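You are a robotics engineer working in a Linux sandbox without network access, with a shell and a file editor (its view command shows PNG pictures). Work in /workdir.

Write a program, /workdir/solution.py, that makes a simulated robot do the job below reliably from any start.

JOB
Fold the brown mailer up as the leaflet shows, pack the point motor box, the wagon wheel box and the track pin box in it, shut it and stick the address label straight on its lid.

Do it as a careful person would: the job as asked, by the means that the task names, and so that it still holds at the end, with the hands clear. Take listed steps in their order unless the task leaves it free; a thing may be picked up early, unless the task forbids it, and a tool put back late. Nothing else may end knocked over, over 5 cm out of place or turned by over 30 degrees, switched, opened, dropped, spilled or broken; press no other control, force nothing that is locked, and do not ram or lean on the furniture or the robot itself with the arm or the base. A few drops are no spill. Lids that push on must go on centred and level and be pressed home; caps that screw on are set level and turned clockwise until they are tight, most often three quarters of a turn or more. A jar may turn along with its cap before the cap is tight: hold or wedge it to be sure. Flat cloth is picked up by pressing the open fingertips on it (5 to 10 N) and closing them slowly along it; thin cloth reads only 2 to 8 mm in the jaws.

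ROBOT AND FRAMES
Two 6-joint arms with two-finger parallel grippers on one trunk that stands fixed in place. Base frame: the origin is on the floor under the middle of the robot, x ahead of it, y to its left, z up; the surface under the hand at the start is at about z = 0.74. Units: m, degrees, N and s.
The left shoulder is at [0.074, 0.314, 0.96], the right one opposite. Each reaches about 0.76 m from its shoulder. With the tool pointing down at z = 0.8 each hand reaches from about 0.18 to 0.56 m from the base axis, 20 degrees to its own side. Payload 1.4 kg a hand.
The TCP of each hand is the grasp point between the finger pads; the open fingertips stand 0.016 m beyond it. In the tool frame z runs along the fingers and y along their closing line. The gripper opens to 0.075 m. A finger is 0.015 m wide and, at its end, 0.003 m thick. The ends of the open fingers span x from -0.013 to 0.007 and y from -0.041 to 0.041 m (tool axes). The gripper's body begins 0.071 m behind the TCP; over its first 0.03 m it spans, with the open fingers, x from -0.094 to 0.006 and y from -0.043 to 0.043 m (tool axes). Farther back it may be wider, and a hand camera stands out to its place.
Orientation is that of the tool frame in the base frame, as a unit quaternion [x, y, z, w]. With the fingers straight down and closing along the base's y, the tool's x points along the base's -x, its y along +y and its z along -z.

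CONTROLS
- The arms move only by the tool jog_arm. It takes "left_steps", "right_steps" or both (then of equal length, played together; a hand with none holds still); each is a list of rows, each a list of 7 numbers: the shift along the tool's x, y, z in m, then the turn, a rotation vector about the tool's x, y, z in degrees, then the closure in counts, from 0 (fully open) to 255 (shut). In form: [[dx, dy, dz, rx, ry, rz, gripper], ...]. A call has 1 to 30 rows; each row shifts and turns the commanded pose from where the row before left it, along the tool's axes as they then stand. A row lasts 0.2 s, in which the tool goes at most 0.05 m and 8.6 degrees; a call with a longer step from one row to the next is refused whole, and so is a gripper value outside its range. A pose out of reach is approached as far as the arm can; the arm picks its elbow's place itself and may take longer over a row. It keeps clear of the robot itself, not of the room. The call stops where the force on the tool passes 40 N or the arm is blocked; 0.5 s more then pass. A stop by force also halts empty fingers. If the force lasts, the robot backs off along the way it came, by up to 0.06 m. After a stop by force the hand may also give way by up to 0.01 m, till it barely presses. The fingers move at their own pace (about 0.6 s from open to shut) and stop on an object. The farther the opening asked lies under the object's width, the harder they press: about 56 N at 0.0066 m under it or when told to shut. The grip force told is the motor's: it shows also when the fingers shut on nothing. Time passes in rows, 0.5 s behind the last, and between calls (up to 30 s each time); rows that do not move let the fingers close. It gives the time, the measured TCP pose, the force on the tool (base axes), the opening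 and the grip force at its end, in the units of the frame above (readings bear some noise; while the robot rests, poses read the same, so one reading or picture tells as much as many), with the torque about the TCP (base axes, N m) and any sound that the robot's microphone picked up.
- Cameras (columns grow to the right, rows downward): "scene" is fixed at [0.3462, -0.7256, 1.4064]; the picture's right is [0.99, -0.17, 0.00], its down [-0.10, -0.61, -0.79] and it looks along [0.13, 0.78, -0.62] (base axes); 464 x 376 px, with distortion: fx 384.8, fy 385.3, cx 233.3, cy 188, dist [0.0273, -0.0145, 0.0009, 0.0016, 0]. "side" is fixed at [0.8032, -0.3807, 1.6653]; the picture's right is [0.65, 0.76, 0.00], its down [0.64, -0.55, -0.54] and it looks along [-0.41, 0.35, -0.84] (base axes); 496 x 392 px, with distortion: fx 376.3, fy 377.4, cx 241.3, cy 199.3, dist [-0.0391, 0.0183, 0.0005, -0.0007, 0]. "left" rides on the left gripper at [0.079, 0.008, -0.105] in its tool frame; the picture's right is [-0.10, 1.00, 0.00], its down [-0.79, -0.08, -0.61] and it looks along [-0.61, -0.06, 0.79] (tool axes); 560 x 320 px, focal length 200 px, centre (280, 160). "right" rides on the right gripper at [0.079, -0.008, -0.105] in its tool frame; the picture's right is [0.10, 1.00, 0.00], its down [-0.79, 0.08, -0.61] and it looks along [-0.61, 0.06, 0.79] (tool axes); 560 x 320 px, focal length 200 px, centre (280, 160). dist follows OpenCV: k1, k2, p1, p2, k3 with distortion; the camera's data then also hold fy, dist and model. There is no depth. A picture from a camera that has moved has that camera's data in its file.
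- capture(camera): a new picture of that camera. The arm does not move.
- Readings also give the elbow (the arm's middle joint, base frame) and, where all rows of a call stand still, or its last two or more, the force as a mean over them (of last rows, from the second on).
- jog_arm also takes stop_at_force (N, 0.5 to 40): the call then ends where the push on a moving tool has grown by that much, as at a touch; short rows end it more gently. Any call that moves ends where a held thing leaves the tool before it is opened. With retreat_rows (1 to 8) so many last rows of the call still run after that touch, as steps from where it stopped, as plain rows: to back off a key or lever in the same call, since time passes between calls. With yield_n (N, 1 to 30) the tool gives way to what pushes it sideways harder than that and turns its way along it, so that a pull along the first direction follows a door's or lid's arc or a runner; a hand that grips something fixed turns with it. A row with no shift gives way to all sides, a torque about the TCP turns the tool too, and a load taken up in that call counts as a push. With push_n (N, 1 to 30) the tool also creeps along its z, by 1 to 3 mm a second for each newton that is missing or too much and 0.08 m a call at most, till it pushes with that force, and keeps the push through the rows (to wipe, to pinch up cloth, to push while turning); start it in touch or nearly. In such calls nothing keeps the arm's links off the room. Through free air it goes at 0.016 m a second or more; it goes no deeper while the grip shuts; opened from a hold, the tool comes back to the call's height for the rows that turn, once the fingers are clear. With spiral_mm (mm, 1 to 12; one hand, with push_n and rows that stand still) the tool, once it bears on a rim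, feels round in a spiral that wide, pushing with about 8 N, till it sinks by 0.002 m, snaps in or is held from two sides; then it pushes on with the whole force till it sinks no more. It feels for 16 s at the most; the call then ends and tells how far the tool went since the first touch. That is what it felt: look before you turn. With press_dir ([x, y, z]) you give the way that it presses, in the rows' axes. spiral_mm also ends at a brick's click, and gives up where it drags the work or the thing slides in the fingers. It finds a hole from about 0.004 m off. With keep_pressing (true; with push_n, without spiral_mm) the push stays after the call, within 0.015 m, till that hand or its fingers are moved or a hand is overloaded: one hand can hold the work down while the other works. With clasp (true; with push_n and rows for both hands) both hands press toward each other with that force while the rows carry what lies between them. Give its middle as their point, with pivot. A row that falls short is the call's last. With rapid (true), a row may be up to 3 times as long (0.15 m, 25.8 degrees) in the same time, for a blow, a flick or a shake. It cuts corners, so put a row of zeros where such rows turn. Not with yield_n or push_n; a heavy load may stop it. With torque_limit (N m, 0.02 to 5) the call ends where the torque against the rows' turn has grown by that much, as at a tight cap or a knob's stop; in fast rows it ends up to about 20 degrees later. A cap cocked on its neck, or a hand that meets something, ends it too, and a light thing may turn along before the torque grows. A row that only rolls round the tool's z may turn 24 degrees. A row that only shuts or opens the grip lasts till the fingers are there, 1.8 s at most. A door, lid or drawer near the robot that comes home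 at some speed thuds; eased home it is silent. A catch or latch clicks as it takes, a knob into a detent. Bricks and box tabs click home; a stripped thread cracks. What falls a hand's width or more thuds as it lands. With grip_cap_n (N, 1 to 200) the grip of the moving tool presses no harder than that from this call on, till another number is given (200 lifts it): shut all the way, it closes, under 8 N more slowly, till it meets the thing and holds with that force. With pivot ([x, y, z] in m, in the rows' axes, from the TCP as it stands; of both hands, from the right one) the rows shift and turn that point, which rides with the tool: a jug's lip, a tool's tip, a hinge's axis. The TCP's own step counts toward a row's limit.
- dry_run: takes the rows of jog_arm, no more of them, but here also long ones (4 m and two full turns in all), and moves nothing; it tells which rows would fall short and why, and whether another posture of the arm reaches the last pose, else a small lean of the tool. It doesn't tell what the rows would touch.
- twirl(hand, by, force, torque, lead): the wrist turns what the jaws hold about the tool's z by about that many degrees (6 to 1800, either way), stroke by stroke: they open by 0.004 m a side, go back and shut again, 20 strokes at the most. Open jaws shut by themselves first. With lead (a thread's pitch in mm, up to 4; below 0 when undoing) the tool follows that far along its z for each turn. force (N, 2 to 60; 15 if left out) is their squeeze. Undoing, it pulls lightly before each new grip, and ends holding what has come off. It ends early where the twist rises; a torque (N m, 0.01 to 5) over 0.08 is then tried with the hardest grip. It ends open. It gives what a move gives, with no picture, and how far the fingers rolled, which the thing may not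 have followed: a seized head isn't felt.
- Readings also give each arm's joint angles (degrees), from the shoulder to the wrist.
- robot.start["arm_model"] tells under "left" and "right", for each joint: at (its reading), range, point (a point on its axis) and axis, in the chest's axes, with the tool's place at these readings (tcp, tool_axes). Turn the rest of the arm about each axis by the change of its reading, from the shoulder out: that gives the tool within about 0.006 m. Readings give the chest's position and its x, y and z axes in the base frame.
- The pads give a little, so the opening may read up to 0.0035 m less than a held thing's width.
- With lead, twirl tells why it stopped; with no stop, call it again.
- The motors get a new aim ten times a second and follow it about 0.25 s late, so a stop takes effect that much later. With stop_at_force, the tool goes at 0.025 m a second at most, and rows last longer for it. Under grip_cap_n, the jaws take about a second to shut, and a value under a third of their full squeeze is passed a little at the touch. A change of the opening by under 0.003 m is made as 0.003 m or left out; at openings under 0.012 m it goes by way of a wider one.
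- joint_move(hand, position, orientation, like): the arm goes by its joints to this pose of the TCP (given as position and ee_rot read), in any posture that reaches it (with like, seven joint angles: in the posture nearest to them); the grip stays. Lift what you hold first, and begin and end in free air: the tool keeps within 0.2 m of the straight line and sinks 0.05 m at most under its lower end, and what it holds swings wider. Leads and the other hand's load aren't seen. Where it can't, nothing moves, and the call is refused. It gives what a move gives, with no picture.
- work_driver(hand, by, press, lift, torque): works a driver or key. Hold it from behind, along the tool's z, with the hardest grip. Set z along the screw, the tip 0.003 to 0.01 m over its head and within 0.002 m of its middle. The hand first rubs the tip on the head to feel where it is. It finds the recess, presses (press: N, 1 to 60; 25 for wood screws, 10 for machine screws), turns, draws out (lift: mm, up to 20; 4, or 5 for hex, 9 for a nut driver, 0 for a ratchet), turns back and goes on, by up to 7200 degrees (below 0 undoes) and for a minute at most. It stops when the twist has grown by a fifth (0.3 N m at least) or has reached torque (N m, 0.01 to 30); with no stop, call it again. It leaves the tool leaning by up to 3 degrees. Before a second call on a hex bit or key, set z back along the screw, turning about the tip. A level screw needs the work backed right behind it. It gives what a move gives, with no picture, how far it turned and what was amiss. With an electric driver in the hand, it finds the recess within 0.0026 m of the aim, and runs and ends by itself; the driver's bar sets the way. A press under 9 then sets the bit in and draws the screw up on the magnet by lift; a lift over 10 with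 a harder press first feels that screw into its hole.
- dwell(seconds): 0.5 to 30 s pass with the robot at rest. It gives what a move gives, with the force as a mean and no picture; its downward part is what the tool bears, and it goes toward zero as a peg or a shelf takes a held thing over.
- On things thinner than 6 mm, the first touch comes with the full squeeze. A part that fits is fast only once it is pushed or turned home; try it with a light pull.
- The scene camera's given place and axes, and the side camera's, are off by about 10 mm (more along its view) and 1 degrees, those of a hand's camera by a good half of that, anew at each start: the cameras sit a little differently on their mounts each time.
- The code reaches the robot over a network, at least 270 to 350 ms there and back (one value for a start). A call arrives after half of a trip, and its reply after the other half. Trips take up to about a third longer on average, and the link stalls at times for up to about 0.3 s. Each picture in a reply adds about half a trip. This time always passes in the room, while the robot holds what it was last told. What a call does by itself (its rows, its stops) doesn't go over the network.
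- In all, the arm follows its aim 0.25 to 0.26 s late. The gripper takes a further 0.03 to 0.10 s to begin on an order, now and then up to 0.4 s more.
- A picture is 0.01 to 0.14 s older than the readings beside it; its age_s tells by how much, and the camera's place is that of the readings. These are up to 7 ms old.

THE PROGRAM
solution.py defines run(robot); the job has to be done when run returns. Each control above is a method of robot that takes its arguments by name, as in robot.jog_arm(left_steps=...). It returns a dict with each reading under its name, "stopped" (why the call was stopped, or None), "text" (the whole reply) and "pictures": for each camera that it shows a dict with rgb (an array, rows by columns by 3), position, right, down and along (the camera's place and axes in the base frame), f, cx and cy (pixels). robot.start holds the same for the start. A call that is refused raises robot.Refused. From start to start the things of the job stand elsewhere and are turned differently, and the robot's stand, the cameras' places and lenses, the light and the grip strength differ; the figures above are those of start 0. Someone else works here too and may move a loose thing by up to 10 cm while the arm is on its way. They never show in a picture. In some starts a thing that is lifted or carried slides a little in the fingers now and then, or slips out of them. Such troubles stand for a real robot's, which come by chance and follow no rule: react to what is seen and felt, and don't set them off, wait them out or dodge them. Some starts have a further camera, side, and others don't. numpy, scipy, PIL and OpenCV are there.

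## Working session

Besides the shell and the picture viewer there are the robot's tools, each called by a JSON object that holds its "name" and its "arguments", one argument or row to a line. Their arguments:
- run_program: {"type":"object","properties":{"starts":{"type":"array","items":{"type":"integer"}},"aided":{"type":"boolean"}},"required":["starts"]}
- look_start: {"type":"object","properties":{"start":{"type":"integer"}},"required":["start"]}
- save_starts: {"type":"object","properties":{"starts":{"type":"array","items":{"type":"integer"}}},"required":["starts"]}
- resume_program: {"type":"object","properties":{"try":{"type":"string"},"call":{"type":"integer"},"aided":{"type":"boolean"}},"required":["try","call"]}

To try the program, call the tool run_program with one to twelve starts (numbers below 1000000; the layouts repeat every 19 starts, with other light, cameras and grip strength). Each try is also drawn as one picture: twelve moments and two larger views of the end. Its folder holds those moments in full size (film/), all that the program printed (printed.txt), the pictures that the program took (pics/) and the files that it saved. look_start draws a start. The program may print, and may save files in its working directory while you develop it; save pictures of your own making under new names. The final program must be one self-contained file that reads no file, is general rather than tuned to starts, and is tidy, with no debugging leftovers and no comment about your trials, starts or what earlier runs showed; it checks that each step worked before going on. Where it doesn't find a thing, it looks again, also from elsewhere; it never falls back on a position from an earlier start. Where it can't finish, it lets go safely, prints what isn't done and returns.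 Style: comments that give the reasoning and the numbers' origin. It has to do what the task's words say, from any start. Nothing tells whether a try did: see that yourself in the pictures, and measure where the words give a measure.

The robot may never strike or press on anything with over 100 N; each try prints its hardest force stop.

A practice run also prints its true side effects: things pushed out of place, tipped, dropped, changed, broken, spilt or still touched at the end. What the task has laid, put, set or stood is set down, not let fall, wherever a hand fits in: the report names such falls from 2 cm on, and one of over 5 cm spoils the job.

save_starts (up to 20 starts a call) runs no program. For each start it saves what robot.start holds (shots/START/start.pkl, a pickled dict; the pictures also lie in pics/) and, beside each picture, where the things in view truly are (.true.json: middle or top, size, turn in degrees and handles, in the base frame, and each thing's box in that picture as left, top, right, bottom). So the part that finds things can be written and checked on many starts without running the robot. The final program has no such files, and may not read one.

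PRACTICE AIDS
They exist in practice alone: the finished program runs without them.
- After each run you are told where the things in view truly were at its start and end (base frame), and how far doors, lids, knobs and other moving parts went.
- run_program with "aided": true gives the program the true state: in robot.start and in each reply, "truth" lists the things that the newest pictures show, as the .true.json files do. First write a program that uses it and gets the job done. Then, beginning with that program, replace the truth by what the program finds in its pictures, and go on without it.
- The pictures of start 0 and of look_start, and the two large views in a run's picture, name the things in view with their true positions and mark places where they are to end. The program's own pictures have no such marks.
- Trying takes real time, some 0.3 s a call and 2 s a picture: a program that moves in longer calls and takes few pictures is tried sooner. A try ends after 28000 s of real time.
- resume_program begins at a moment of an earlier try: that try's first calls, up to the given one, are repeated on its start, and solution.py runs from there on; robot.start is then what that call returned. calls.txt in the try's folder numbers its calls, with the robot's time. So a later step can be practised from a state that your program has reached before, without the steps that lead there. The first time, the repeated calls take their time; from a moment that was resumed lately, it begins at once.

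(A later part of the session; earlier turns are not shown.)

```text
truly, at the start (base frame, m): brown mailer middle [0.28, 0.033, 0.741], turned -68.0 degrees; point motor box middle [0.299, 0.508, 0.754], turned 14.0 degrees; brown mailer inside top [0.284, 0.034, 0.743], turned -68.0 degrees; wagon wheel box middle [0.318, 0.429, 0.754], turned 14.0 degrees; track pin box middle [0.338, 0.349, 0.754], turned 14.0 degrees; address label middle [0.411, -0.299, 0.815], turned -113.0 degrees; brown mailer front wall middle [0.194, -0.001, 0.741], turned to -0.0 degrees (shut 90.0, open 0.0); brown mailer back wall middle [0.367, 0.067, 0.741], turned to -0.0 degrees (shut 90.0, open 0.0); brown mailer right outer wall middle [0.328, -0.088, 0.741], turned to -0.0 degrees (shut 90.0, open 0.0); brown mailer right front ear middle [0.237, -0.108, 0.741], turned to -0.0 degrees (shut 90.0, open 0.0); brown mailer left outer wall middle [0.232, 0.154, 0.741], turned to -0.0 degrees (shut 90.0, open 0.0); brown mailer left front ear middle [0.153, 0.106, 0.741], turned to -0.0 degrees (shut 90.0, open 0.0); brown mailer right back ear middle [0.408, -0.041, 0.741], turned to 0.0 degrees (shut 90.0, open 0.0); brown mailer right wall top middle [0.343, -0.125, 0.741], turned to 0.0 degrees (shut 90.0, open 0.0); brown mailer left back ear middle [0.323, 0.174, 0.741], turned to 0.0 degrees (shut 90.0, open 0.0); brown mailer left wall top middle [0.218, 0.191, 0.741], turned to 0.0 degrees (shut 90.0, open 0.0)
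truly, at the end (base frame, m): address label middle [0.411, -0.299, 0.815], turned -113.0 degrees; brown mailer tuck flap middle [0.397, 0.036, 0.822], turned to 45.3 degrees (shut 90.0, open 0.0); brown mailer lid middle [0.472, 0.003, 0.827], turned to 75.6 degrees (shut 90.0, open 0.0); brown mailer front wall middle [0.419, 0.027, 0.778], turned to 90.8 degrees (shut 90.0, open 0.0); brown mailer left wall top middle [0.507, 0.087, 0.814], turned to 93.2 degrees (shut 90.0, open 0.0); brown mailer right lid wing middle [0.433, -0.07, 0.801], turned to 89.0 degrees (shut 90.0, open 0.0); brown mailer right wall top middle [0.434, -0.079, 0.814], turned to 90.7 degrees (shut 90.0, open 0.0); brown mailer left outer wall middle [0.508, 0.09, 0.778], turned to 89.6 degrees (shut 90.0, open 0.0); brown mailer back wall middle [0.521, -0.019, 0.778], turned to 91.0 degrees (shut 90.0, open 0.0); brown mailer right outer wall middle [0.432, -0.082, 0.778], turned to 89.6 degrees (shut 90.0, open 0.0); label feeder middle [0.451, -0.316, 0.777], turned -113.0 degrees; mailer leaflet middle [0.805, 0.027, 0.873], turned -85.0 degrees; order board middle [0.319, 0.431, 0.743], turned 14.0 degrees
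truly, parts that move: brown mailer front wall turns from 90 (shut) to 0 (open) degrees: -0 at the start, -0 to 155.1 on the way, 90.8 at the end; brown mailer back wall turns from 90 (shut) to 0 (open) degrees: -0 at the start, -0 to 92.4 on the way, 91 at the end; brown mailer right outer wall turns from 90 (shut) to 0 (open) degrees: -0 at the start, -0.4 to 90.3 on the way, 89.6 at the end; brown mailer right front ear turns from 90 (shut) to 0 (open) degrees: -0 at the start, -49.4 to 161.3 on the way, 89.5 at the end; brown mailer left outer wall turns from 90 (shut) to 0 (open) degrees: -0 at the start, -0.1 to 90.3 on the way, 89.6 at the end; brown mailer left front ear turns from 90 (shut) to 0 (open) degrees: -0 at the start, -29.1 to 160.8 on the way, 89.5 at the end; brown mailer right back ear turns from 90 (shut) to 0 (open) degrees: 0 at the start, 0 to 164.1 on the way, 89.5 at the end; brown mailer right wall top turns from 90 (shut) to 0 (open) degrees: 0 at the start, -1 to 99.3 on the way, 90.7 at the end

start 123: the program ran to its end; ended at 1432 s after 1006 calls; force stops 2, the hardest at 43 N; side effects: none; picture: runs/108_start123/film.png
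truly, at the start (base frame, m): brown mailer middle [0.331, -0.071, 0.741], turned -98.0 degrees; point motor box middle [0.609, 0.331, 0.754], turned -46.0 degrees; brown mailer inside top [0.335, -0.072, 0.743], turned -98.0 degrees; wagon wheel box middle [0.55, 0.273, 0.754], turned -46.0 degrees; track pin box middle [0.492, 0.216, 0.754], turned -46.0 degrees; address label middle [0.418, -0.453, 0.815], turned -86.0 degrees; brown mailer right outer wall middle [0.314, -0.2, 0.741], turned to -0.0 degrees (shut 90.0, open 0.0); brown mailer front wall middle [0.239, -0.059, 0.741], turned to 0.0 degrees (shut 90.0, open 0.0); brown mailer right front ear middle [0.225, -0.173, 0.741], turned to -0.0 degrees (shut 90.0, open 0.0); brown mailer right wall top middle [0.309, -0.24, 0.741], turned to 0.0 degrees (shut 90.0, open 0.0); brown mailer back wall middle [0.424, -0.084, 0.741], turned to -0.0 degrees (shut 90.0, open 0.0); brown mailer right back ear middle [0.407, -0.198, 0.741], turned to 0.0 degrees (shut 90.0, open 0.0); brown mailer right inner wall middle [0.304, -0.279, 0.741], turned to 0.0 degrees (shut 90.0, open 0.0); brown mailer left front ear middle [0.256, 0.055, 0.741], turned to -0.0 degrees (shut 90.0, open 0.0); brown mailer left outer wall middle [0.348, 0.058, 0.741], turned to -0.0 degrees (shut 90.0, open 0.0); brown mailer left back ear middle [0.437, 0.031, 0.741], turned to 0.0 degrees (shut 90.0, open 0.0)
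truly, at the end (base frame, m): address label middle [0.471, -0.035, 0.814], turned -95.0 degrees; label feeder middle [0.461, -0.45, 0.777], turned -86.0 degrees; brown mailer right wall top middle [0.46, -0.103, 0.814], turned to 93.2 degrees (shut 90.0, open 0.0); order board middle [0.554, 0.275, 0.743], turned -45.0 degrees; brown mailer right outer wall middle [0.459, -0.106, 0.778], turned to 89.6 degrees (shut 90.0, open 0.0); brown mailer right inner wall middle [0.46, -0.099, 0.778], turned to 86.3 degrees (shut 90.0, open 0.0); brown mailer right lid wing middle [0.463, -0.095, 0.785], turned to 89.2 degrees (shut 90.0, open 0.0); brown mailer left wall top middle [0.478, 0.077, 0.814], turned to 93.2 degrees (shut 90.0, open 0.0); brown mailer left outer wall middle [0.478, 0.08, 0.778], turned to 89.6 degrees (shut 90.0, open 0.0); brown mailer left inner wall middle [0.478, 0.073, 0.778], turned to 86.3 degrees (shut 90.0, open 0.0); brown mailer left lid wing middle [0.479, 0.069, 0.785], turned to 89.2 degrees (shut 90.0, open 0.0); brown mailer lid middle [0.469, -0.013, 0.812], turned to 91.5 degrees (shut 90.0, open 0.0); brown mailer front wall middle [0.412, -0.007, 0.778], turned to 89.4 degrees (shut 90.0, open 0.0); brown mailer tuck flap middle [0.415, -0.008, 0.777], turned to 88.2 degrees (shut 90.0, open 0.0); brown mailer back wall middle [0.524, -0.019, 0.778], turned to 90.9 degrees (shut 90.0, open 0.0)
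truly, parts that move: brown mailer right outer wall turns from 90 (shut) to 0 (open) degrees: -0 at the start, -0.2 to 90.3 on the way, 89.6 at the end; brown mailer front wall turns from 90 (shut) to 0 (open) degrees: 0 at the start, 0 to 161.7 on the way, 89.4 at the end; brown mailer right front ear turns from 90 (shut) to 0 (open) degrees: -0 at the start, -71.9 to 160.8 on the way, 89.5 at the end; brown mailer right wall top turns from 90 (shut) to 0 (open) degrees: 0 at the start, -0.2 to 99.1 on the way, 93.2 at the end; brown mailer back wall turns from 90 (shut) to 0 (open) degrees: -0 at the start, -0.1 to 92.4 on the way, 90.9 at the end; brown mailer right back ear turns from 90 (shut) to 0 (open) degrees: 0 at the start, 0 to 166.1 on the way, 89.5 at the end; brown mailer right inner wall turns from 90 (shut) to 0 (open) degrees: 0 at the start, -0.3 to 110.1 on the way, 86.3 at the end; brown mailer left front ear turns from 90 (shut) to 0 (open) degrees: -0 at the start, -71.9 to 160.7 on the way, 89.5 at the end

start 95: the program ran to its end; ended at 1242 s after 837 calls; force stops 1, the hardest at 40 N; side effects: none; picture: runs/108_start95/film.png
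truly, at the start (base frame, m): brown mailer middle [0.381, -0.015, 0.741], turned -90.0 degrees; point motor box middle [0.573, 0.392, 0.754], turned -5.0 degrees; brown mailer inside top [0.385, -0.015, 0.743], turned -90.0 degrees; wagon wheel box middle [0.565, 0.311, 0.754], turned -5.0 degrees; track pin box middle [0.557, 0.229, 0.754], turned -5.0 degrees; address label middle [0.507, -0.368, 0.815], turned -97.0 degrees; brown mailer right front ear middle [0.291, -0.131, 0.741], turned to -0.0 degrees (shut 90.0, open 0.0); brown mailer front wall middle [0.288, -0.016, 0.741], turned to 0.0 degrees (shut 90.0, open 0.0); brown mailer right outer wall middle [0.382, -0.145, 0.741], turned to -0.0 degrees (shut 90.0, open 0.0); brown mailer right wall top middle [0.383, -0.185, 0.741], turned to 0.0 degrees (shut 90.0, open 0.0); brown mailer left front ear middle [0.289, 0.099, 0.741], turned to -0.0 degrees (shut 90.0, open 0.0); brown mailer right inner wall middle [0.383, -0.225, 0.741], turned to 0.0 degrees (shut 90.0, open 0.0); brown mailer right back ear middle [0.474, -0.13, 0.741], turned to 0.0 degrees (shut 90.0, open 0.0); brown mailer back wall middle [0.474, -0.015, 0.741], turned to -0.0 degrees (shut 90.0, open 0.0); brown mailer left outer wall middle [0.38, 0.115, 0.741], turned to -0.0 degrees (shut 90.0, open 0.0); brown mailer left wall top middle [0.38, 0.154, 0.741], turned to 0.0 degrees (shut 90.0, open 0.0)
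truly, at the end (base frame, m): address label middle [0.483, -0.041, 0.814], turned -94.0 degrees; label feeder middle [0.549, -0.373, 0.777], turned -97.0 degrees; brown mailer right wall top middle [0.474, -0.109, 0.814], turned to 93.2 degrees (shut 90.0, open 0.0); order board middle [0.571, 0.314, 0.743], turned -6.0 degrees; brown mailer right outer wall middle [0.474, -0.112, 0.778], turned to 89.6 degrees (shut 90.0, open 0.0); brown mailer right inner wall middle [0.475, -0.105, 0.778], turned to 86.3 degrees (shut 90.0, open 0.0); brown mailer left wall top middle [0.488, 0.071, 0.814], turned to 94.7 degrees (shut 90.0, open 0.0); brown mailer left inner wall middle [0.488, 0.067, 0.778], turned to 84.8 degrees (shut 90.0, open 0.0); brown mailer lid middle [0.481, -0.019, 0.812], turned to 91.5 degrees (shut 90.0, open 0.0); brown mailer front wall middle [0.424, -0.015, 0.778], turned to 89.4 degrees (shut 90.0, open 0.0); brown mailer tuck flap middle [0.427, -0.015, 0.777], turned to 88.2 degrees (shut 90.0, open 0.0); brown mailer back wall middle [0.537, -0.023, 0.778], turned to 90.9 degrees (shut 90.0, open 0.0)
truly, parts that move: brown mailer right front ear turns from 90 (shut) to 0 (open) degrees: -0 at the start, -75.1 to 160.5 on the way, 89.5 at the end; brown mailer front wall turns from 90 (shut) to 0 (open) degrees: 0 at the start, 0 to 162.2 on the way, 89.4 at the end; brown mailer right outer wall turns from 90 (shut) to 0 (open) degrees: -0 at the start, -0.1 to 90.3 on the way, 89.6 at the end; brown mailer right wall top turns from 90 (shut) to 0 (open) degrees: 0 at the start, -0.4 to 99.3 on the way, 93.2 at the end; brown mailer left front ear turns from 90 (shut) to 0 (open) degrees: -0 at the start, -75.1 to 160.1 on the way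, 89.5 at the end; brown mailer right inner wall turns from 90 (shut) to 0 (open) degrees: 0 at the start, -0.5 to 110.5 on the way, 86.3 at the end; brown mailer right back ear turns from 90 (shut) to 0 (open) degrees: 0 at the start, 0 to 167.2 on the way, 89.5 at the end; brown mailer back wall turns from 90 (shut) to 0 (open) degrees: -0 at the start, -0 to 92.4 on the way, 90.9 at the end

start 97: the program ran to its end; ended at 1300 s after 862 calls; force stops 0; side effects: none; picture: runs/108_start97/film.png
truly, at the start (base frame, m): brown mailer middle [0.381, -0.021, 0.741], turned -90.0 degrees; point motor box middle [0.488, 0.444, 0.754], turned -35.0 degrees; brown mailer inside top [0.385, -0.021, 0.743], turned -90.0 degrees; wagon wheel box middle [0.441, 0.376, 0.754], turned -35.0 degrees; track pin box middle [0.394, 0.309, 0.754], turned -35.0 degrees; address label middle [0.452, -0.401, 0.815], turned -81.0 degrees; brown mailer left inner wall middle [0.381, 0.188, 0.741], turned to 0.0 degrees (shut 90.0, open 0.0); brown mailer left wall top middle [0.381, 0.148, 0.741], turned to 0.0 degrees (shut 90.0, open 0.0); label feeder middle [0.494, -0.394, 0.777], turned -81.0 degrees; brown mailer left front ear middle [0.289, 0.094, 0.741], turned to -0.0 degrees (shut 90.0, open 0.0); brown mailer left outer wall middle [0.381, 0.109, 0.741], turned to -0.0 degrees (shut 90.0, open 0.0); brown mailer right inner wall middle [0.381, -0.231, 0.741], turned to 0.0 degrees (shut 90.0, open 0.0); order board middle [0.442, 0.378, 0.743], turned -35.0 degrees; brown mailer right wall top middle [0.381, -0.191, 0.741], turned to 0.0 degrees (shut 90.0, open 0.0); brown mailer left back ear middle [0.473, 0.094, 0.741], turned to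 0.0 degrees (shut 90.0, open 0.0); brown mailer right front ear middle [0.29, -0.137, 0.741], turned to -0.0 degrees (shut 90.0, open 0.0)
truly, at the end (base frame, m): address label middle [0.472, -0.036, 0.814], turned -113.0 degrees; order board middle [0.448, 0.379, 0.743], turned -35.0 degrees; label feeder middle [0.495, -0.394, 0.777], turned -81.0 degrees; brown mailer right wall top middle [0.445, -0.098, 0.814], turned to 93.1 degrees (shut 90.0, open 0.0); brown mailer right outer wall middle [0.443, -0.101, 0.778], turned to 89.6 degrees (shut 90.0, open 0.0); brown mailer right lid wing middle [0.449, -0.092, 0.785], turned to 89.2 degrees (shut 90.0, open 0.0); brown mailer right inner wall middle [0.446, -0.095, 0.778], turned to 86.3 degrees (shut 90.0, open 0.0); brown mailer left wall top middle [0.515, 0.068, 0.814], turned to 93.0 degrees (shut 90.0, open 0.0); brown mailer left outer wall middle [0.516, 0.071, 0.778], turned to 89.6 degrees (shut 90.0, open 0.0); brown mailer left inner wall middle [0.513, 0.064, 0.778], turned to 86.6 degrees (shut 90.0, open 0.0); brown mailer left lid wing middle [0.514, 0.06, 0.785], turned to 89.0 degrees (shut 90.0, open 0.0); brown mailer lid middle [0.48, -0.015, 0.812], turned to 91.4 degrees (shut 90.0, open 0.0); brown mailer front wall middle [0.427, 0.007, 0.778], turned to 89.4 degrees (shut 90.0, open 0.0); brown mailer tuck flap middle [0.43, 0.006, 0.777], turned to 88.2 degrees (shut 90.0, open 0.0); brown mailer back wall middle [0.531, -0.037, 0.778], turned to 90.9 degrees (shut 90.0, open 0.0)
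truly, parts that move: brown mailer left inner wall turns from 90 (shut) to 0 (open) degrees: 0 at the start, -0.6 to 110.6 on the way, 86.6 at the end; brown mailer left wall top turns from 90 (shut) to 0 (open) degrees: 0 at the start, -0.5 to 99 on the way, 93 at the end; brown mailer left front ear turns from 90 (shut) to 0 (open) degrees: -0 at the start, -48.2 to 161.1 on the way, 89.5 at the end; brown mailer left outer wall turns from 90 (shut) to 0 (open) degrees: -0 at the start, -0.1 to 90.3 on the way, 89.6 at the end; brown mailer right inner wall turns from 90 (shut) to 0 (open) degrees: 0 at the start, -1.1 to 110.9 on the way, 86.3 at the end; brown mailer right wall top turns from 90 (shut) to 0 (open) degrees: 0 at the start, -1.6 to 99.3 on the way, 93.1 at the end; brown mailer left back ear turns from 90 (shut) to 0 (open) degrees: 0 at the start, 0 to 162.5 on the way, 89.5 at the end; brown mailer right front ear turns from 90 (shut) to 0 (open) degrees: -0 at the start, -48.2 to 160.8 on the way, 89.5 at the end

start 98: the program ran to its end; ended at 1376 s after 929 calls; force stops 1, the hardest at 40 N; side effects: none; picture: runs/108_start98/film.png
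truly, at the start (base frame, m): brown mailer middle [0.43, -0.065, 0.741], turned -92.0 degrees; point motor box middle [0.617, 0.411, 0.754], turned 10.0 degrees; brown mailer inside top [0.434, -0.065, 0.743], turned -92.0 degrees; wagon wheel box middle [0.63, 0.33, 0.754], turned 10.0 degrees; track pin box middle [0.644, 0.25, 0.754], turned 10.0 degrees; address label middle [0.527, -0.446, 0.815], turned -95.0 degrees; brown mailer front wall middle [0.337, -0.061, 0.741], turned to 0.0 degrees (shut 90.0, open 0.0); brown mailer right front ear middle [0.334, -0.177, 0.741], turned to -0.0 degrees (shut 90.0, open 0.0); brown mailer right outer wall middle [0.425, -0.195, 0.741], turned to -0.0 degrees (shut 90.0, open 0.0); brown mailer left front ear middle [0.343, 0.054, 0.741], turned to -0.0 degrees (shut 90.0, open 0.0); brown mailer right wall top middle [0.423, -0.235, 0.741], turned to 0.0 degrees (shut 90.0, open 0.0); brown mailer right inner wall middle [0.421, -0.274, 0.741], turned to 0.0 degrees (shut 90.0, open 0.0); brown mailer left outer wall middle [0.435, 0.065, 0.741], turned to -0.0 degrees (shut 90.0, open 0.0); brown mailer back wall middle [0.523, -0.069, 0.741], turned to -0.0 degrees (shut 90.0, open 0.0); brown mailer right back ear middle [0.517, -0.184, 0.741], turned to 0.0 degrees (shut 90.0, open 0.0); brown mailer left wall top middle [0.436, 0.105, 0.741], turned to 0.0 degrees (shut 90.0, open 0.0)
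truly, at the end (base frame, m): address label middle [0.466, -0.04, 0.814], turned -93.0 degrees; label feeder middle [0.57, -0.449, 0.777], turned -95.0 degrees; brown mailer right wall top middle [0.464, -0.106, 0.814], turned to 93.0 degrees (shut 90.0, open 0.0); brown mailer right outer wall middle [0.464, -0.109, 0.778], turned to 89.6 degrees (shut 90.0, open 0.0); brown mailer right inner wall middle [0.464, -0.102, 0.778], turned to 86.5 degrees (shut 90.0, open 0.0); brown mailer right lid wing middle [0.466, -0.098, 0.785], turned to 89.1 degrees (shut 90.0, open 0.0); brown mailer left wall top middle [0.476, 0.074, 0.814], turned to 93.0 degrees (shut 90.0, open 0.0); brown mailer left outer wall middle [0.477, 0.078, 0.778], turned to 89.6 degrees (shut 90.0, open 0.0); order board middle [0.633, 0.333, 0.743], turned 9.0 degrees; brown mailer left inner wall middle [0.476, 0.071, 0.778], turned to 86.5 degrees (shut 90.0, open 0.0); brown mailer lid middle [0.47, -0.016, 0.812], turned to 91.4 degrees (shut 90.0, open 0.0); brown mailer front wall middle [0.413, -0.012, 0.778], turned to 89.3 degrees (shut 90.0, open 0.0)
truly, parts that move: brown mailer front wall turns from 90 (shut) to 0 (open) degrees: 0 at the start, 0 to 155 on the way, 89.3 at the end; brown mailer right front ear turns from 90 (shut) to 0 (open) degrees: -0 at the start, -49.3 to 161.3 on the way, 89.5 at the end; brown mailer right outer wall turns from 90 (shut) to 0 (open) degrees: -0 at the start, -0.1 to 90.3 on the way, 89.6 at the end; brown mailer left front ear turns from 90 (shut) to 0 (open) degrees: -0 at the start, -32.6 to 160.2 on the way, 89.5 at the end; brown mailer right wall top turns from 90 (shut) to 0 (open) degrees: 0 at the start, -0.2 to 99.2 on the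 way, 93 at the end; brown mailer right inner wall turns from 90 (shut) to 0 (open) degrees: 0 at the start, -0.3 to 110.4 on the way, 86.5 at the end; brown mailer left outer wall turns from 90 (shut) to 0 (open) degrees: -0 at the start, -0.1 to 90.3 on the way, 89.6 at the end; brown mailer back wall turns from 90 (shut) to 0 (open) degrees: -0 at the start, -0 to 92.4 on the way, 91 at the end

start 100: the program ran to its end; ended at 1423 s after 996 calls; force stops 0; side effects: none; picture: runs/108_start100/film.png
truly, at the start (base frame, m): brown mailer middle [0.361, -0.071, 0.741], turned -117.0 degrees; point motor box middle [0.461, 0.304, 0.754], turned 51.0 degrees; brown mailer inside top [0.365, -0.072, 0.743], turned -117.0 degrees; wagon wheel box middle [0.525, 0.252, 0.754], turned 51.0 degrees; track pin box middle [0.588, 0.2, 0.754], turned 51.0 degrees; address label middle [0.44, -0.477, 0.815], turned -58.0 degrees; brown mailer right outer wall middle [0.302, -0.186, 0.741], turned to -0.0 degrees (shut 90.0, open 0.0); brown mailer front wall middle [0.279, -0.029, 0.741], turned to 0.0 degrees (shut 90.0, open 0.0); brown mailer right front ear middle [0.227, -0.132, 0.741], turned to -0.0 degrees (shut 90.0, open 0.0); brown mailer back wall middle [0.444, -0.113, 0.741], turned to -0.0 degrees (shut 90.0, open 0.0); brown mailer right wall top middle [0.284, -0.222, 0.741], turned to 0.0 degrees (shut 90.0, open 0.0); brown mailer right back ear middle [0.391, -0.215, 0.741], turned to 0.0 degrees (shut 90.0, open 0.0); brown mailer right inner wall middle [0.266, -0.257, 0.741], turned to 0.0 degrees (shut 90.0, open 0.0); brown mailer left outer wall middle [0.42, 0.045, 0.741], turned to -0.0 degrees (shut 90.0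, open 0.0); brown mailer left front ear middle [0.332, 0.074, 0.741], turned to -0.0 degrees (shut 90.0, open 0.0); brown mailer left back ear middle [0.495, -0.01, 0.741], turned to 0.0 degrees (shut 90.0, open 0.0)
truly, at the end (base frame, m): address label middle [0.472, -0.04, 0.814], turned -92.0 degrees; label feeder middle [0.477, -0.454, 0.777], turned -58.0 degrees; order board middle [0.529, 0.253, 0.743], turned 51.0 degrees; brown mailer right wall top middle [0.479, -0.109, 0.814], turned to 93.0 degrees (shut 90.0, open 0.0); brown mailer right outer wall middle [0.479, -0.113, 0.778], turned to 89.6 degrees (shut 90.0, open 0.0); brown mailer right inner wall middle [0.479, -0.106, 0.778], turned to 86.4 degrees (shut 90.0, open 0.0); brown mailer left wall top middle [0.479, 0.071, 0.814], turned to 92.7 degrees (shut 90.0, open 0.0); brown mailer left inner wall middle [0.479, 0.067, 0.778], turned to 86.8 degrees (shut 90.0, open 0.0); brown mailer front wall middle [0.422, -0.019, 0.778], turned to 89.3 degrees (shut 90.0, open 0.0); brown mailer tuck flap middle [0.425, -0.019, 0.777], turned to 88.2 degrees (shut 90.0, open 0.0); brown mailer lid middle [0.479, -0.019, 0.812], turned to 91.4 degrees (shut 90.0, open 0.0)
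truly, parts that move: brown mailer right outer wall turns from 90 (shut) to 0 (open) degrees: -0 at the start, -0.1 to 90.3 on the way, 89.6 at the end; brown mailer front wall turns from 90 (shut) to 0 (open) degrees: 0 at the start, 0 to 160.8 on the way, 89.3 at the end; brown mailer right front ear turns from 90 (shut) to 0 (open) degrees: -0 at the start, -69.4 to 160.5 on the way, 89.5 at the end; brown mailer back wall turns from 90 (shut) to 0 (open) degrees: -0 at the start, -0 to 92.5 on the way, 91 at the end; brown mailer right wall top turns from 90 (shut) to 0 (open) degrees: 0 at the start, -0.1 to 99.4 on the way, 93 at the end; brown mailer right back ear turns from 90 (shut) to 0 (open) degrees: 0 at the start, 0 to 163.1 on the way, 89.5 at the end; brown mailer right inner wall turns from 90 (shut) to 0 (open) degrees: 0 at the start, -0.2 to 111 on the way, 86.4 at the end; brown mailer left outer wall turns from 90 (shut) to 0 (open) degrees: -0 at the start, -1.5 to 90.3 on the way, 89.6 at the end

start 101: the program ran to its end; ended at 1507 s after 1092 calls; force stops 0; side effects: none; picture: runs/108_start101/film.png
truly, at the start (base frame, m): brown mailer middle [0.265, -0.067, 0.741], turned -111.0 degrees; point motor box middle [0.327, 0.282, 0.754], turned 124.0 degrees; brown mailer inside top [0.269, -0.068, 0.743], turned -111.0 degrees; wagon wheel box middle [0.395, 0.328, 0.754], turned 124.0 degrees; track pin box middle [0.463, 0.374, 0.754], turned 124.0 degrees; address label middle [0.375, -0.424, 0.815], turned -68.0 degrees; brown mailer back wall middle [0.352, -0.1, 0.741], turned to -0.0 degrees (shut 90.0, open 0.0); brown mailer right back ear middle [0.31, -0.207, 0.741], turned to 0.0 degrees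 (shut 90.0, open 0.0); brown mailer lid middle [0.438, -0.132, 0.741], turned to -0.0 degrees (shut 90.0, open 0.0); brown mailer left back ear middle [0.392, 0.008, 0.741], turned to 0.0 degrees (shut 90.0, open 0.0); brown mailer right outer wall middle [0.219, -0.188, 0.741], turned to -0.0 degrees (shut 90.0, open 0.0); brown mailer left outer wall middle [0.311, 0.055, 0.741], turned to -0.0 degrees (shut 90.0, open 0.0); brown mailer front wall middle [0.179, -0.034, 0.741], turned to 0.0 degrees (shut 90.0, open 0.0); brown mailer right lid wing middle [0.399, -0.234, 0.741], turned to 0.0 degrees (shut 90.0, open 0.0); brown mailer left lid wing middle [0.476, -0.03, 0.741], turned to 0.0 degrees (shut 90.0, open 0.0); brown mailer right wall top middle [0.205, -0.226, 0.741], turned to 0.0 degrees (shut 90.0, open 0.0)
truly, at the end (base frame, m): address label middle [0.375, -0.424, 0.815], turned -68.0 degrees; brown mailer lid middle [0.503, -0.005, 0.812], turned to 91.4 degrees (shut 90.0, open 0.0); brown mailer right wall top middle [0.477, -0.092, 0.814], turned to 93.0 degrees (shut 90.0, open 0.0); brown mailer tuck flap middle [0.451, 0.01, 0.777], turned to 88.3 degrees (shut 90.0, open 0.0); brown mailer front wall middle [0.448, 0.011, 0.778], turned to 89.3 degrees (shut 90.0, open 0.0); brown mailer right lid wing middle [0.481, -0.085, 0.785], turned to 89.0 degrees (shut 90.0, open 0.0); brown mailer right inner wall middle [0.478, -0.088, 0.778], turned to 86.7 degrees (shut 90.0, open 0.0); brown mailer back wall middle [0.556, -0.021, 0.778], turned to 91.0 degrees (shut 90.0, open 0.0); brown mailer left wall top middle [0.528, 0.081, 0.814], turned to 94.2 degrees (shut 90.0, open 0.0); brown mailer right outer wall middle [0.476, -0.095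, 0.778], turned to 89.6 degrees (shut 90.0, open 0.0); brown mailer left lid wing middle [0.528, 0.073, 0.785], turned to 89.2 degrees (shut 90.0, open 0.0); brown mailer left inner wall middle [0.527, 0.077, 0.778], turned to 85.2 degrees (shut 90.0, open 0.0); brown mailer left front ear middle [0.498, 0.09, 0.777], turned to 89.5 degrees (shut 90.0, open 0.0); brown mailer left outer wall middle [0.529, 0.084, 0.778], turned to 89.6 degrees (shut 90.0, open 0.0); order board middle [0.392, 0.334, 0.743], turned 121.0 degrees; mailer leaflet middle [0.764, 0.002, 0.873], turned -103.0 degrees
truly, parts that move: brown mailer back wall turns from 90 (shut) to 0 (open) degrees: -0 at the start, -0 to 92.4 on the way, 91 at the end; brown mailer right back ear turns from 90 (shut) to 0 (open) degrees: 0 at the start, 0 to 165 on the way, 89.5 at the end; brown mailer lid turns from 90 (shut) to 0 (open) degrees: -0 at the start, -1.6 to 91.4 on the way, 91.4 at the end; brown mailer left back ear turns from 90 (shut) to 0 (open) degrees: 0 at the start, 0 to 162.2 on the way, 89.5 at the end; brown mailer right outer wall turns from 90 (shut) to 0 (open) degrees: -0 at the start, -0.1 to 90.3 on the way, 89.6 at the end; brown mailer left outer wall turns from 90 (shut) to 0 (open) degrees: -0 at the start, -0.4 to 90.3 on the way, 89.6 at the end; brown mailer front wall turns from 90 (shut) to 0 (open) degrees: 0 at the start, 0 to 152.3 on the way, 89.3 at the end; brown mailer right lid wing turns from 90 (shut) to 0 (open) degrees: 0 at the start, -2.5 to 91.9 on the way, 89 at the end

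start 102: the program ran to its end; ended at 1602 s after 1168 calls; force stops 0; side effects: none; picture: runs/108_start102/film.png
truly, at the start (base frame, m): brown mailer middle [0.294, 0.077, 0.741], turned -78.0 degrees; point motor box middle [0.357, 0.486, 0.754], turned 73.0 degrees; brown mailer inside top [0.298, 0.078, 0.743], turned -78.0 degrees; wagon wheel box middle [0.435, 0.462, 0.754], turned 73.0 degrees; track pin box middle [0.513, 0.438, 0.754], turned 73.0 degrees; address label middle [0.438, -0.267, 0.815], turned -120.0 degrees; brown mailer front wall middle [0.203, 0.058, 0.741], turned to 0.0 degrees (shut 90.0, open 0.0); brown mailer right front ear middle [0.228, -0.055, 0.741], turned to -0.0 degrees (shut 90.0, open 0.0); brown mailer right outer wall middle [0.321, -0.05, 0.741], turned to -0.0 degrees (shut 90.0, open 0.0); brown mailer back wall middle [0.385, 0.097, 0.741], turned to -0.0 degrees (shut 90.0, open 0.0); brown mailer right wall top middle [0.329, -0.089, 0.741], turned to 0.0 degrees (shut 90.0, open 0.0); brown mailer right back ear middle [0.407, -0.016, 0.741], turned to 0.0 degrees (shut 90.0, open 0.0); brown mailer left front ear middle [0.18, 0.171, 0.741], turned to -0.0 degrees (shut 90.0, open 0.0); brown mailer left outer wall middle [0.267, 0.204, 0.741], turned to -0.0 degrees (shut 90.0, open 0.0); brown mailer right inner wall middle [0.337, -0.127, 0.741], turned to 0.0 degrees (shut 90.0, open 0.0); brown mailer left back ear middle [0.359, 0.209, 0.741], turned to 0.0 degrees (shut 90.0, open 0.0)
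truly, at the end (base frame, m): address label middle [0.428, -0.009, 0.83], turned -109.0 degrees; brown mailer lid middle [0.434, 0.011, 0.828], turned to 74.3 degrees (shut 90.0, open 0.0); brown mailer tuck flap middle [0.355, 0.04, 0.833], turned to 30.9 degrees (shut 90.0, open 0.0); brown mailer right wall top middle [0.401, -0.073, 0.814], turned to 93.8 degrees (shut 90.0, open 0.0); brown mailer right lid wing middle [0.4, -0.064, 0.802], turned to 88.9 degrees (shut 90.0, open 0.0); brown mailer front wall middle [0.38, 0.031, 0.778], turned to 90.9 degrees (shut 90.0, open 0.0); brown mailer left wall top middle [0.464, 0.096, 0.814], turned to 92.1 degrees (shut 90.0, open 0.0); brown mailer back wall middle [0.485, -0.008, 0.778], turned to 91.0 degrees (shut 90.0, open 0.0); brown mailer right outer wall middle [0.4, -0.076, 0.778], turned to 89.7 degrees (shut 90.0, open 0.0); brown mailer left outer wall middle [0.465, 0.099, 0.778], turned to 89.6 degrees (shut 90.0, open 0.0); order board middle [0.433, 0.463, 0.743], turned 73.0 degrees; label feeder middle [0.476, -0.289, 0.777], turned -120.0 degrees; mailer leaflet middle [0.81, 0.048, 0.873], turned -93.0 degrees
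truly, parts that move: brown mailer front wall turns from 90 (shut) to 0 (open) degrees: 0 at the start, 0 to 154 on the way, 90.9 at the end; brown mailer right front ear turns from 90 (shut) to 0 (open) degrees: -0 at the start, -46.5 to 161.9 on the way, 89.5 at the end; brown mailer right outer wall turns from 90 (shut) to 0 (open) degrees: -0 at the start, -0.7 to 90.3 on the way, 89.7 at the end; brown mailer back wall turns from 90 (shut) to 0 (open) degrees: -0 at the start, -0 to 92.4 on the way, 91 at the end; brown mailer right wall top turns from 90 (shut) to 0 (open) degrees: 0 at the start, -1 to 99.2 on the way, 93.8 at the end; brown mailer right back ear turns from 90 (shut) to 0 (open) degrees: 0 at the start, 0 to 161.4 on the way, 89.5 at the end; brown mailer left front ear turns from 90 (shut) to 0 (open) degrees: -0 at the start, -46.5 to 160.2 on the way, 89.5 at the end; brown mailer left outer wall turns from 90 (shut) to 0 (open) degrees: -0 at the start, -0.1 to 90.3 on the way, 89.6 at the end

start 105: the program ran to its end; ended at 1575 s after 1094 calls; force stops 0; side effects: none; picture: runs/108_start105/film.png
truly, at the start (base frame, m): brown mailer middle [0.404, -0.066, 0.741], turned -109.0 degrees; point motor box middle [0.59, 0.319, 0.754], turned 55.0 degrees; brown mailer inside top [0.408, -0.067, 0.743], turned -109.0 degrees; wagon wheel box middle [0.657, 0.271, 0.754], turned 55.0 degrees; track pin box middle [0.723, 0.224, 0.754], turned 55.0 degrees; address label middle [0.527, -0.417, 0.815], turned -69.0 degrees; brown mailer right front ear middle [0.28, -0.146, 0.741], turned to -0.0 degrees (shut 90.0, open 0.0); brown mailer front wall middle [0.316, -0.036, 0.741], turned to 0.0 degrees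 (shut 90.0, open 0.0); brown mailer right outer wall middle [0.362, -0.189, 0.741], turned to -0.0 degrees (shut 90.0, open 0.0); brown mailer right wall top middle [0.35, -0.227, 0.741], turned to 0.0 degrees (shut 90.0, open 0.0); brown mailer left front ear middle [0.355, 0.072, 0.741], turned to -0.0 degrees (shut 90.0, open 0.0); brown mailer right inner wall middle [0.337, -0.264, 0.741], turned to 0.0 degrees (shut 90.0, open 0.0); brown mailer left outer wall middle [0.446, 0.057, 0.741], turned to -0.0 degrees (shut 90.0, open 0.0); brown mailer right back ear middle [0.454, -0.205, 0.741], turned to 0.0 degrees (shut 90.0, open 0.0); brown mailer back wall middle [0.492, -0.096, 0.741], turned to -0.0 degrees (shut 90.0, open 0.0); brown mailer left wall top middle [0.459, 0.095, 0.741], turned to 0.0 degrees (shut 90.0, open 0.0)
truly, at the end (base frame, m): address label middle [0.485, -0.03, 0.814], turned -97.0 degrees; label feeder middle [0.568, -0.402, 0.777], turned -69.0 degrees; brown mailer right wall top middle [0.471, -0.098, 0.814], turned to 93.9 degrees (shut 90.0, open 0.0); brown mailer right outer wall middle [0.471, -0.102, 0.778], turned to 89.6 degrees (shut 90.0, open 0.0); brown mailer right lid wing middle [0.474, -0.091, 0.785], turned to 89.2 degrees (shut 90.0, open 0.0); brown mailer right inner wall middle [0.471, -0.094, 0.778], turned to 85.5 degrees (shut 90.0, open 0.0); brown mailer left wall top middle [0.489, 0.081, 0.814], turned to 94.7 degrees (shut 90.0, open 0.0); brown mailer left inner wall middle [0.489, 0.077, 0.778], turned to 84.8 degrees (shut 90.0, open 0.0); order board middle [0.658, 0.273, 0.743], turned 55.0 degrees; brown mailer lid middle [0.48, -0.008, 0.812], turned to 91.4 degrees (shut 90.0, open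 0.0); brown mailer front wall middle [0.423, -0.003, 0.778], turned to 89.4 degrees (shut 90.0, open 0.0); brown mailer tuck flap middle [0.426, -0.003, 0.777], turned to 88.2 degrees (shut 90.0, open 0.0); brown mailer back wall middle [0.536, -0.014, 0.778], turned to 91.0 degrees (shut 90.0, open 0.0)
truly, parts that move: brown mailer right front ear turns from 90 (shut) to 0 (open) degrees: -0 at the start, -73.9 to 161.2 on the way, 89.5 at the end; brown mailer front wall turns from 90 (shut) to 0 (open) degrees: 0 at the start, 0 to 161.6 on the way, 89.4 at the end; brown mailer right outer wall turns from 90 (shut) to 0 (open) degrees: -0 at the start, -0.1 to 90.3 on the way, 89.6 at the end; brown mailer right wall top turns from 90 (shut) to 0 (open) degrees: 0 at the start, -1 to 98.8 on the way, 93.9 at the end; brown mailer left front ear turns from 90 (shut) to 0 (open) degrees: -0 at the start, -73.9 to 159.7 on the way, 89.5 at the end; brown mailer right inner wall turns from 90 (shut) to 0 (open) degrees: 0 at the start, -1 to 105.7 on the way, 85.5 at the end; brown mailer left outer wall turns from 90 (shut) to 0 (open) degrees: -0 at the start, -0.2 to 90.3 on the way, 89.7 at the end; brown mailer right back ear turns from 90 (shut) to 0 (open) degrees: 0 at the start, 0 to 166.4 on the way, 89.5 at the end
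```

```bash
cd /workdir; ./ov 108 | head -80; wc -l src/*.py
```

```text
== 108_start100: cal:35 ears:223 back:332 front:448 twisted:511 left:593 tray:673 motor:729 wheel:771 pin:810 wings:837 tuck:860 shut:921 stuck:996  2203s
[632] approach LOST {'Router': 35, 'Rinner': 10, 'Linner': 100, 'Ltop': 81}
 !! rolling the right side wall in: the mailer is not to be seen in the shape expected
 label 0 [-8.1 0 0 0 -0 -1.5]
== 108_start101: cal:35 ears:259 back:420 front:527 twisted:591 left:664 tray:725 motor:776 wheel:812 pin:847 wings:871 tuck:898 shut:1005  2223s
 !! shutting the lid: the flap's tip does not get inside the front wall
 !! sticking the label on: the right hand cannot reach [ 318 -452 840.], by 23 mm
 label 0 False
 !! sticking the label on: the right hand cannot reach [ 318 -452 840.], by 24 mm
 label 0 False
 !! sticking the label on: the right hand cannot reach [ 318 -452 840.], by 24 mm
 label 0 False
 !! sticking the label on: the right hand cannot reach [ 319 -451 840.], by 23 mm
 label 0 False
== 108_start102: cal:35 ears:185 back:323 front:421 twisted:558 left:662 tray:710 motor:763 wheel:798 pin:851 wings:874 tuck:899 shut:1023  2260s
 !! moving the mailer: the move was stopped: left hand out of reach, approached as far as the arm can: row 1 (row 1: the arm would
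 !! packing the track pin box: it does not stay where it was seen
 !! shutting the lid: the flap's tip does not get inside the front wall
 label 0 False
lib.Defeat: sticking the label on
== 108_start105: cal:43 ears:290 back:497 front:590 twisted:676 left:729 tray:780 motor:830 wheel:865 pin:917 wings:947 tuck:967 shut:1025 stuck:1094  2493s
 !! packing the track pin box: it does not stay where it was seen
 label 0 [ 5.2 -0.8 0 0 -0 -0.6]
== 108_start112: cal:43 ears:175 back:309 front:410 twisted:481 left:543 tray:600 motor:658 wheel:697 pin:736 wings:759 tuck:782 shut:854 stuck:927  1997s
 STOP 346 stopped in row 2 (right hand): the force on the tool passed its limit at 44 N (the readings are from after the
 !! folding the front panel: the move was stopped: stopped in row 2 (right hand): the force on the tool passed its limit at 44 N (
 label 0 [ 1.1 -2.2 0 0 -0 1.5]
== 108_start113: cal:35 ears:177 back:273 front:376 twisted:436 left:501 tray:562 motor:612 wheel:661 pin:701 wings:727 tuck:753 shut:815 stuck:889  2002s
 !! packing the wagon wheel box: it does not stay where it was seen
 label 0 [-6.9 -4.7 0 0 0 0 ]
== 108_start123: cal:35 ears:211 back:346 front:497 twisted:562 left:651 tray:710 motor:761 wheel:798 pin:832 wings:857 tuck:879 shut:930 stuck:1006  2246s
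 STOP 382 stopped in row 2 (right hand): the force on the tool passed its limit at 43 N (the readings are from after the
 !! folding the front panel: the move was stopped: stopped in row 2 (right hand): the force on the tool passed its limit at 43 N (
 STOP 938 stopped in row 7 (right hand): the force on the tool passed its limit at 40 N (the readings are from after the
 label 0 [ 2.1 -0.9 0 0 -0 0.9]
== 108_start95: cal:39 ears:157 back:279 front:375 twisted:436 left:490 tray:552 motor:604 wheel:635 pin:670 wings:692 tuck:713 shut:764 stuck:837  1928s
 STOP 788 stopped in row 1 (right hand): the force on the tool passed its limit at 40 N (the readings are from after the
 label 0 [ 3 -1.3 0 -0 -0 0.7]
== 108_start96: cal:35 ears:186 back:297 front:452 twisted:514 left:594 tray:677 motor:734 wheel:781 pin:820 wings:862 tuck:885  2022s
lib.Defeat: shutting the lid
== 108_start97: cal:39 ears:191 back:280 front:349 twisted:409 left:466 tray:516 motor:566 wheel:602 pin:641 wings:668 tuck:690 shut:794 stuck:862  2036s
 LAG 649 right [ -5 -10 -3 0 0 -1.] [-1 0 -1.] [ 8 46 54 76 57 -76.]
 !! shutting the lid: the left hand cannot reach [505 -17 874.], by 15 mm
 !! sticking the label on: the left hand feels nothing to bear on
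 label 0 [-1.3 -0.9 0 0 -0 0.9]
== 108_start98: cal:43 ears:178 back:267 front:374 twisted:436 left:520 tray:572 motor:628 wheel:666 pin:705 wings:728 tuck:753 shut:817 stuck:929  2077s
 STOP 842 stopped in row 1 (right hand): the force on the tool passed its limit at 40 N (the readings are from after the
 !! sticking the label on: the right hand has shut to 0 mm, not on what it should hold
 label 0 False
 label 0 [-4.5 -2.8 0 0 -0 1.3]
== 108_start99: cal:43 ears:184 back:278 front:380 twisted:444 left:520 tray:578 motor:625 wheel:662 pin:703 wings:729 tuck:754 shut:807 stuck:875  1949s
 label 0 [ 1.9 -1.1 0 0 -0 0.2]
   210 src/a_geom.py
   406 src/b_arm.py
    58 src/c_mailer.py
   193 src/d2_things.py
   344 src/d_see.py
   113 src/e_room.py
   376 src/f_job.py
   365 src/g_tray.py
   236 src/h_sides.py
   139 src/i_pack.py
   249 src/j_close.py
   126 src/k_label.py
    21 src/l_run.py
  2836 total
```

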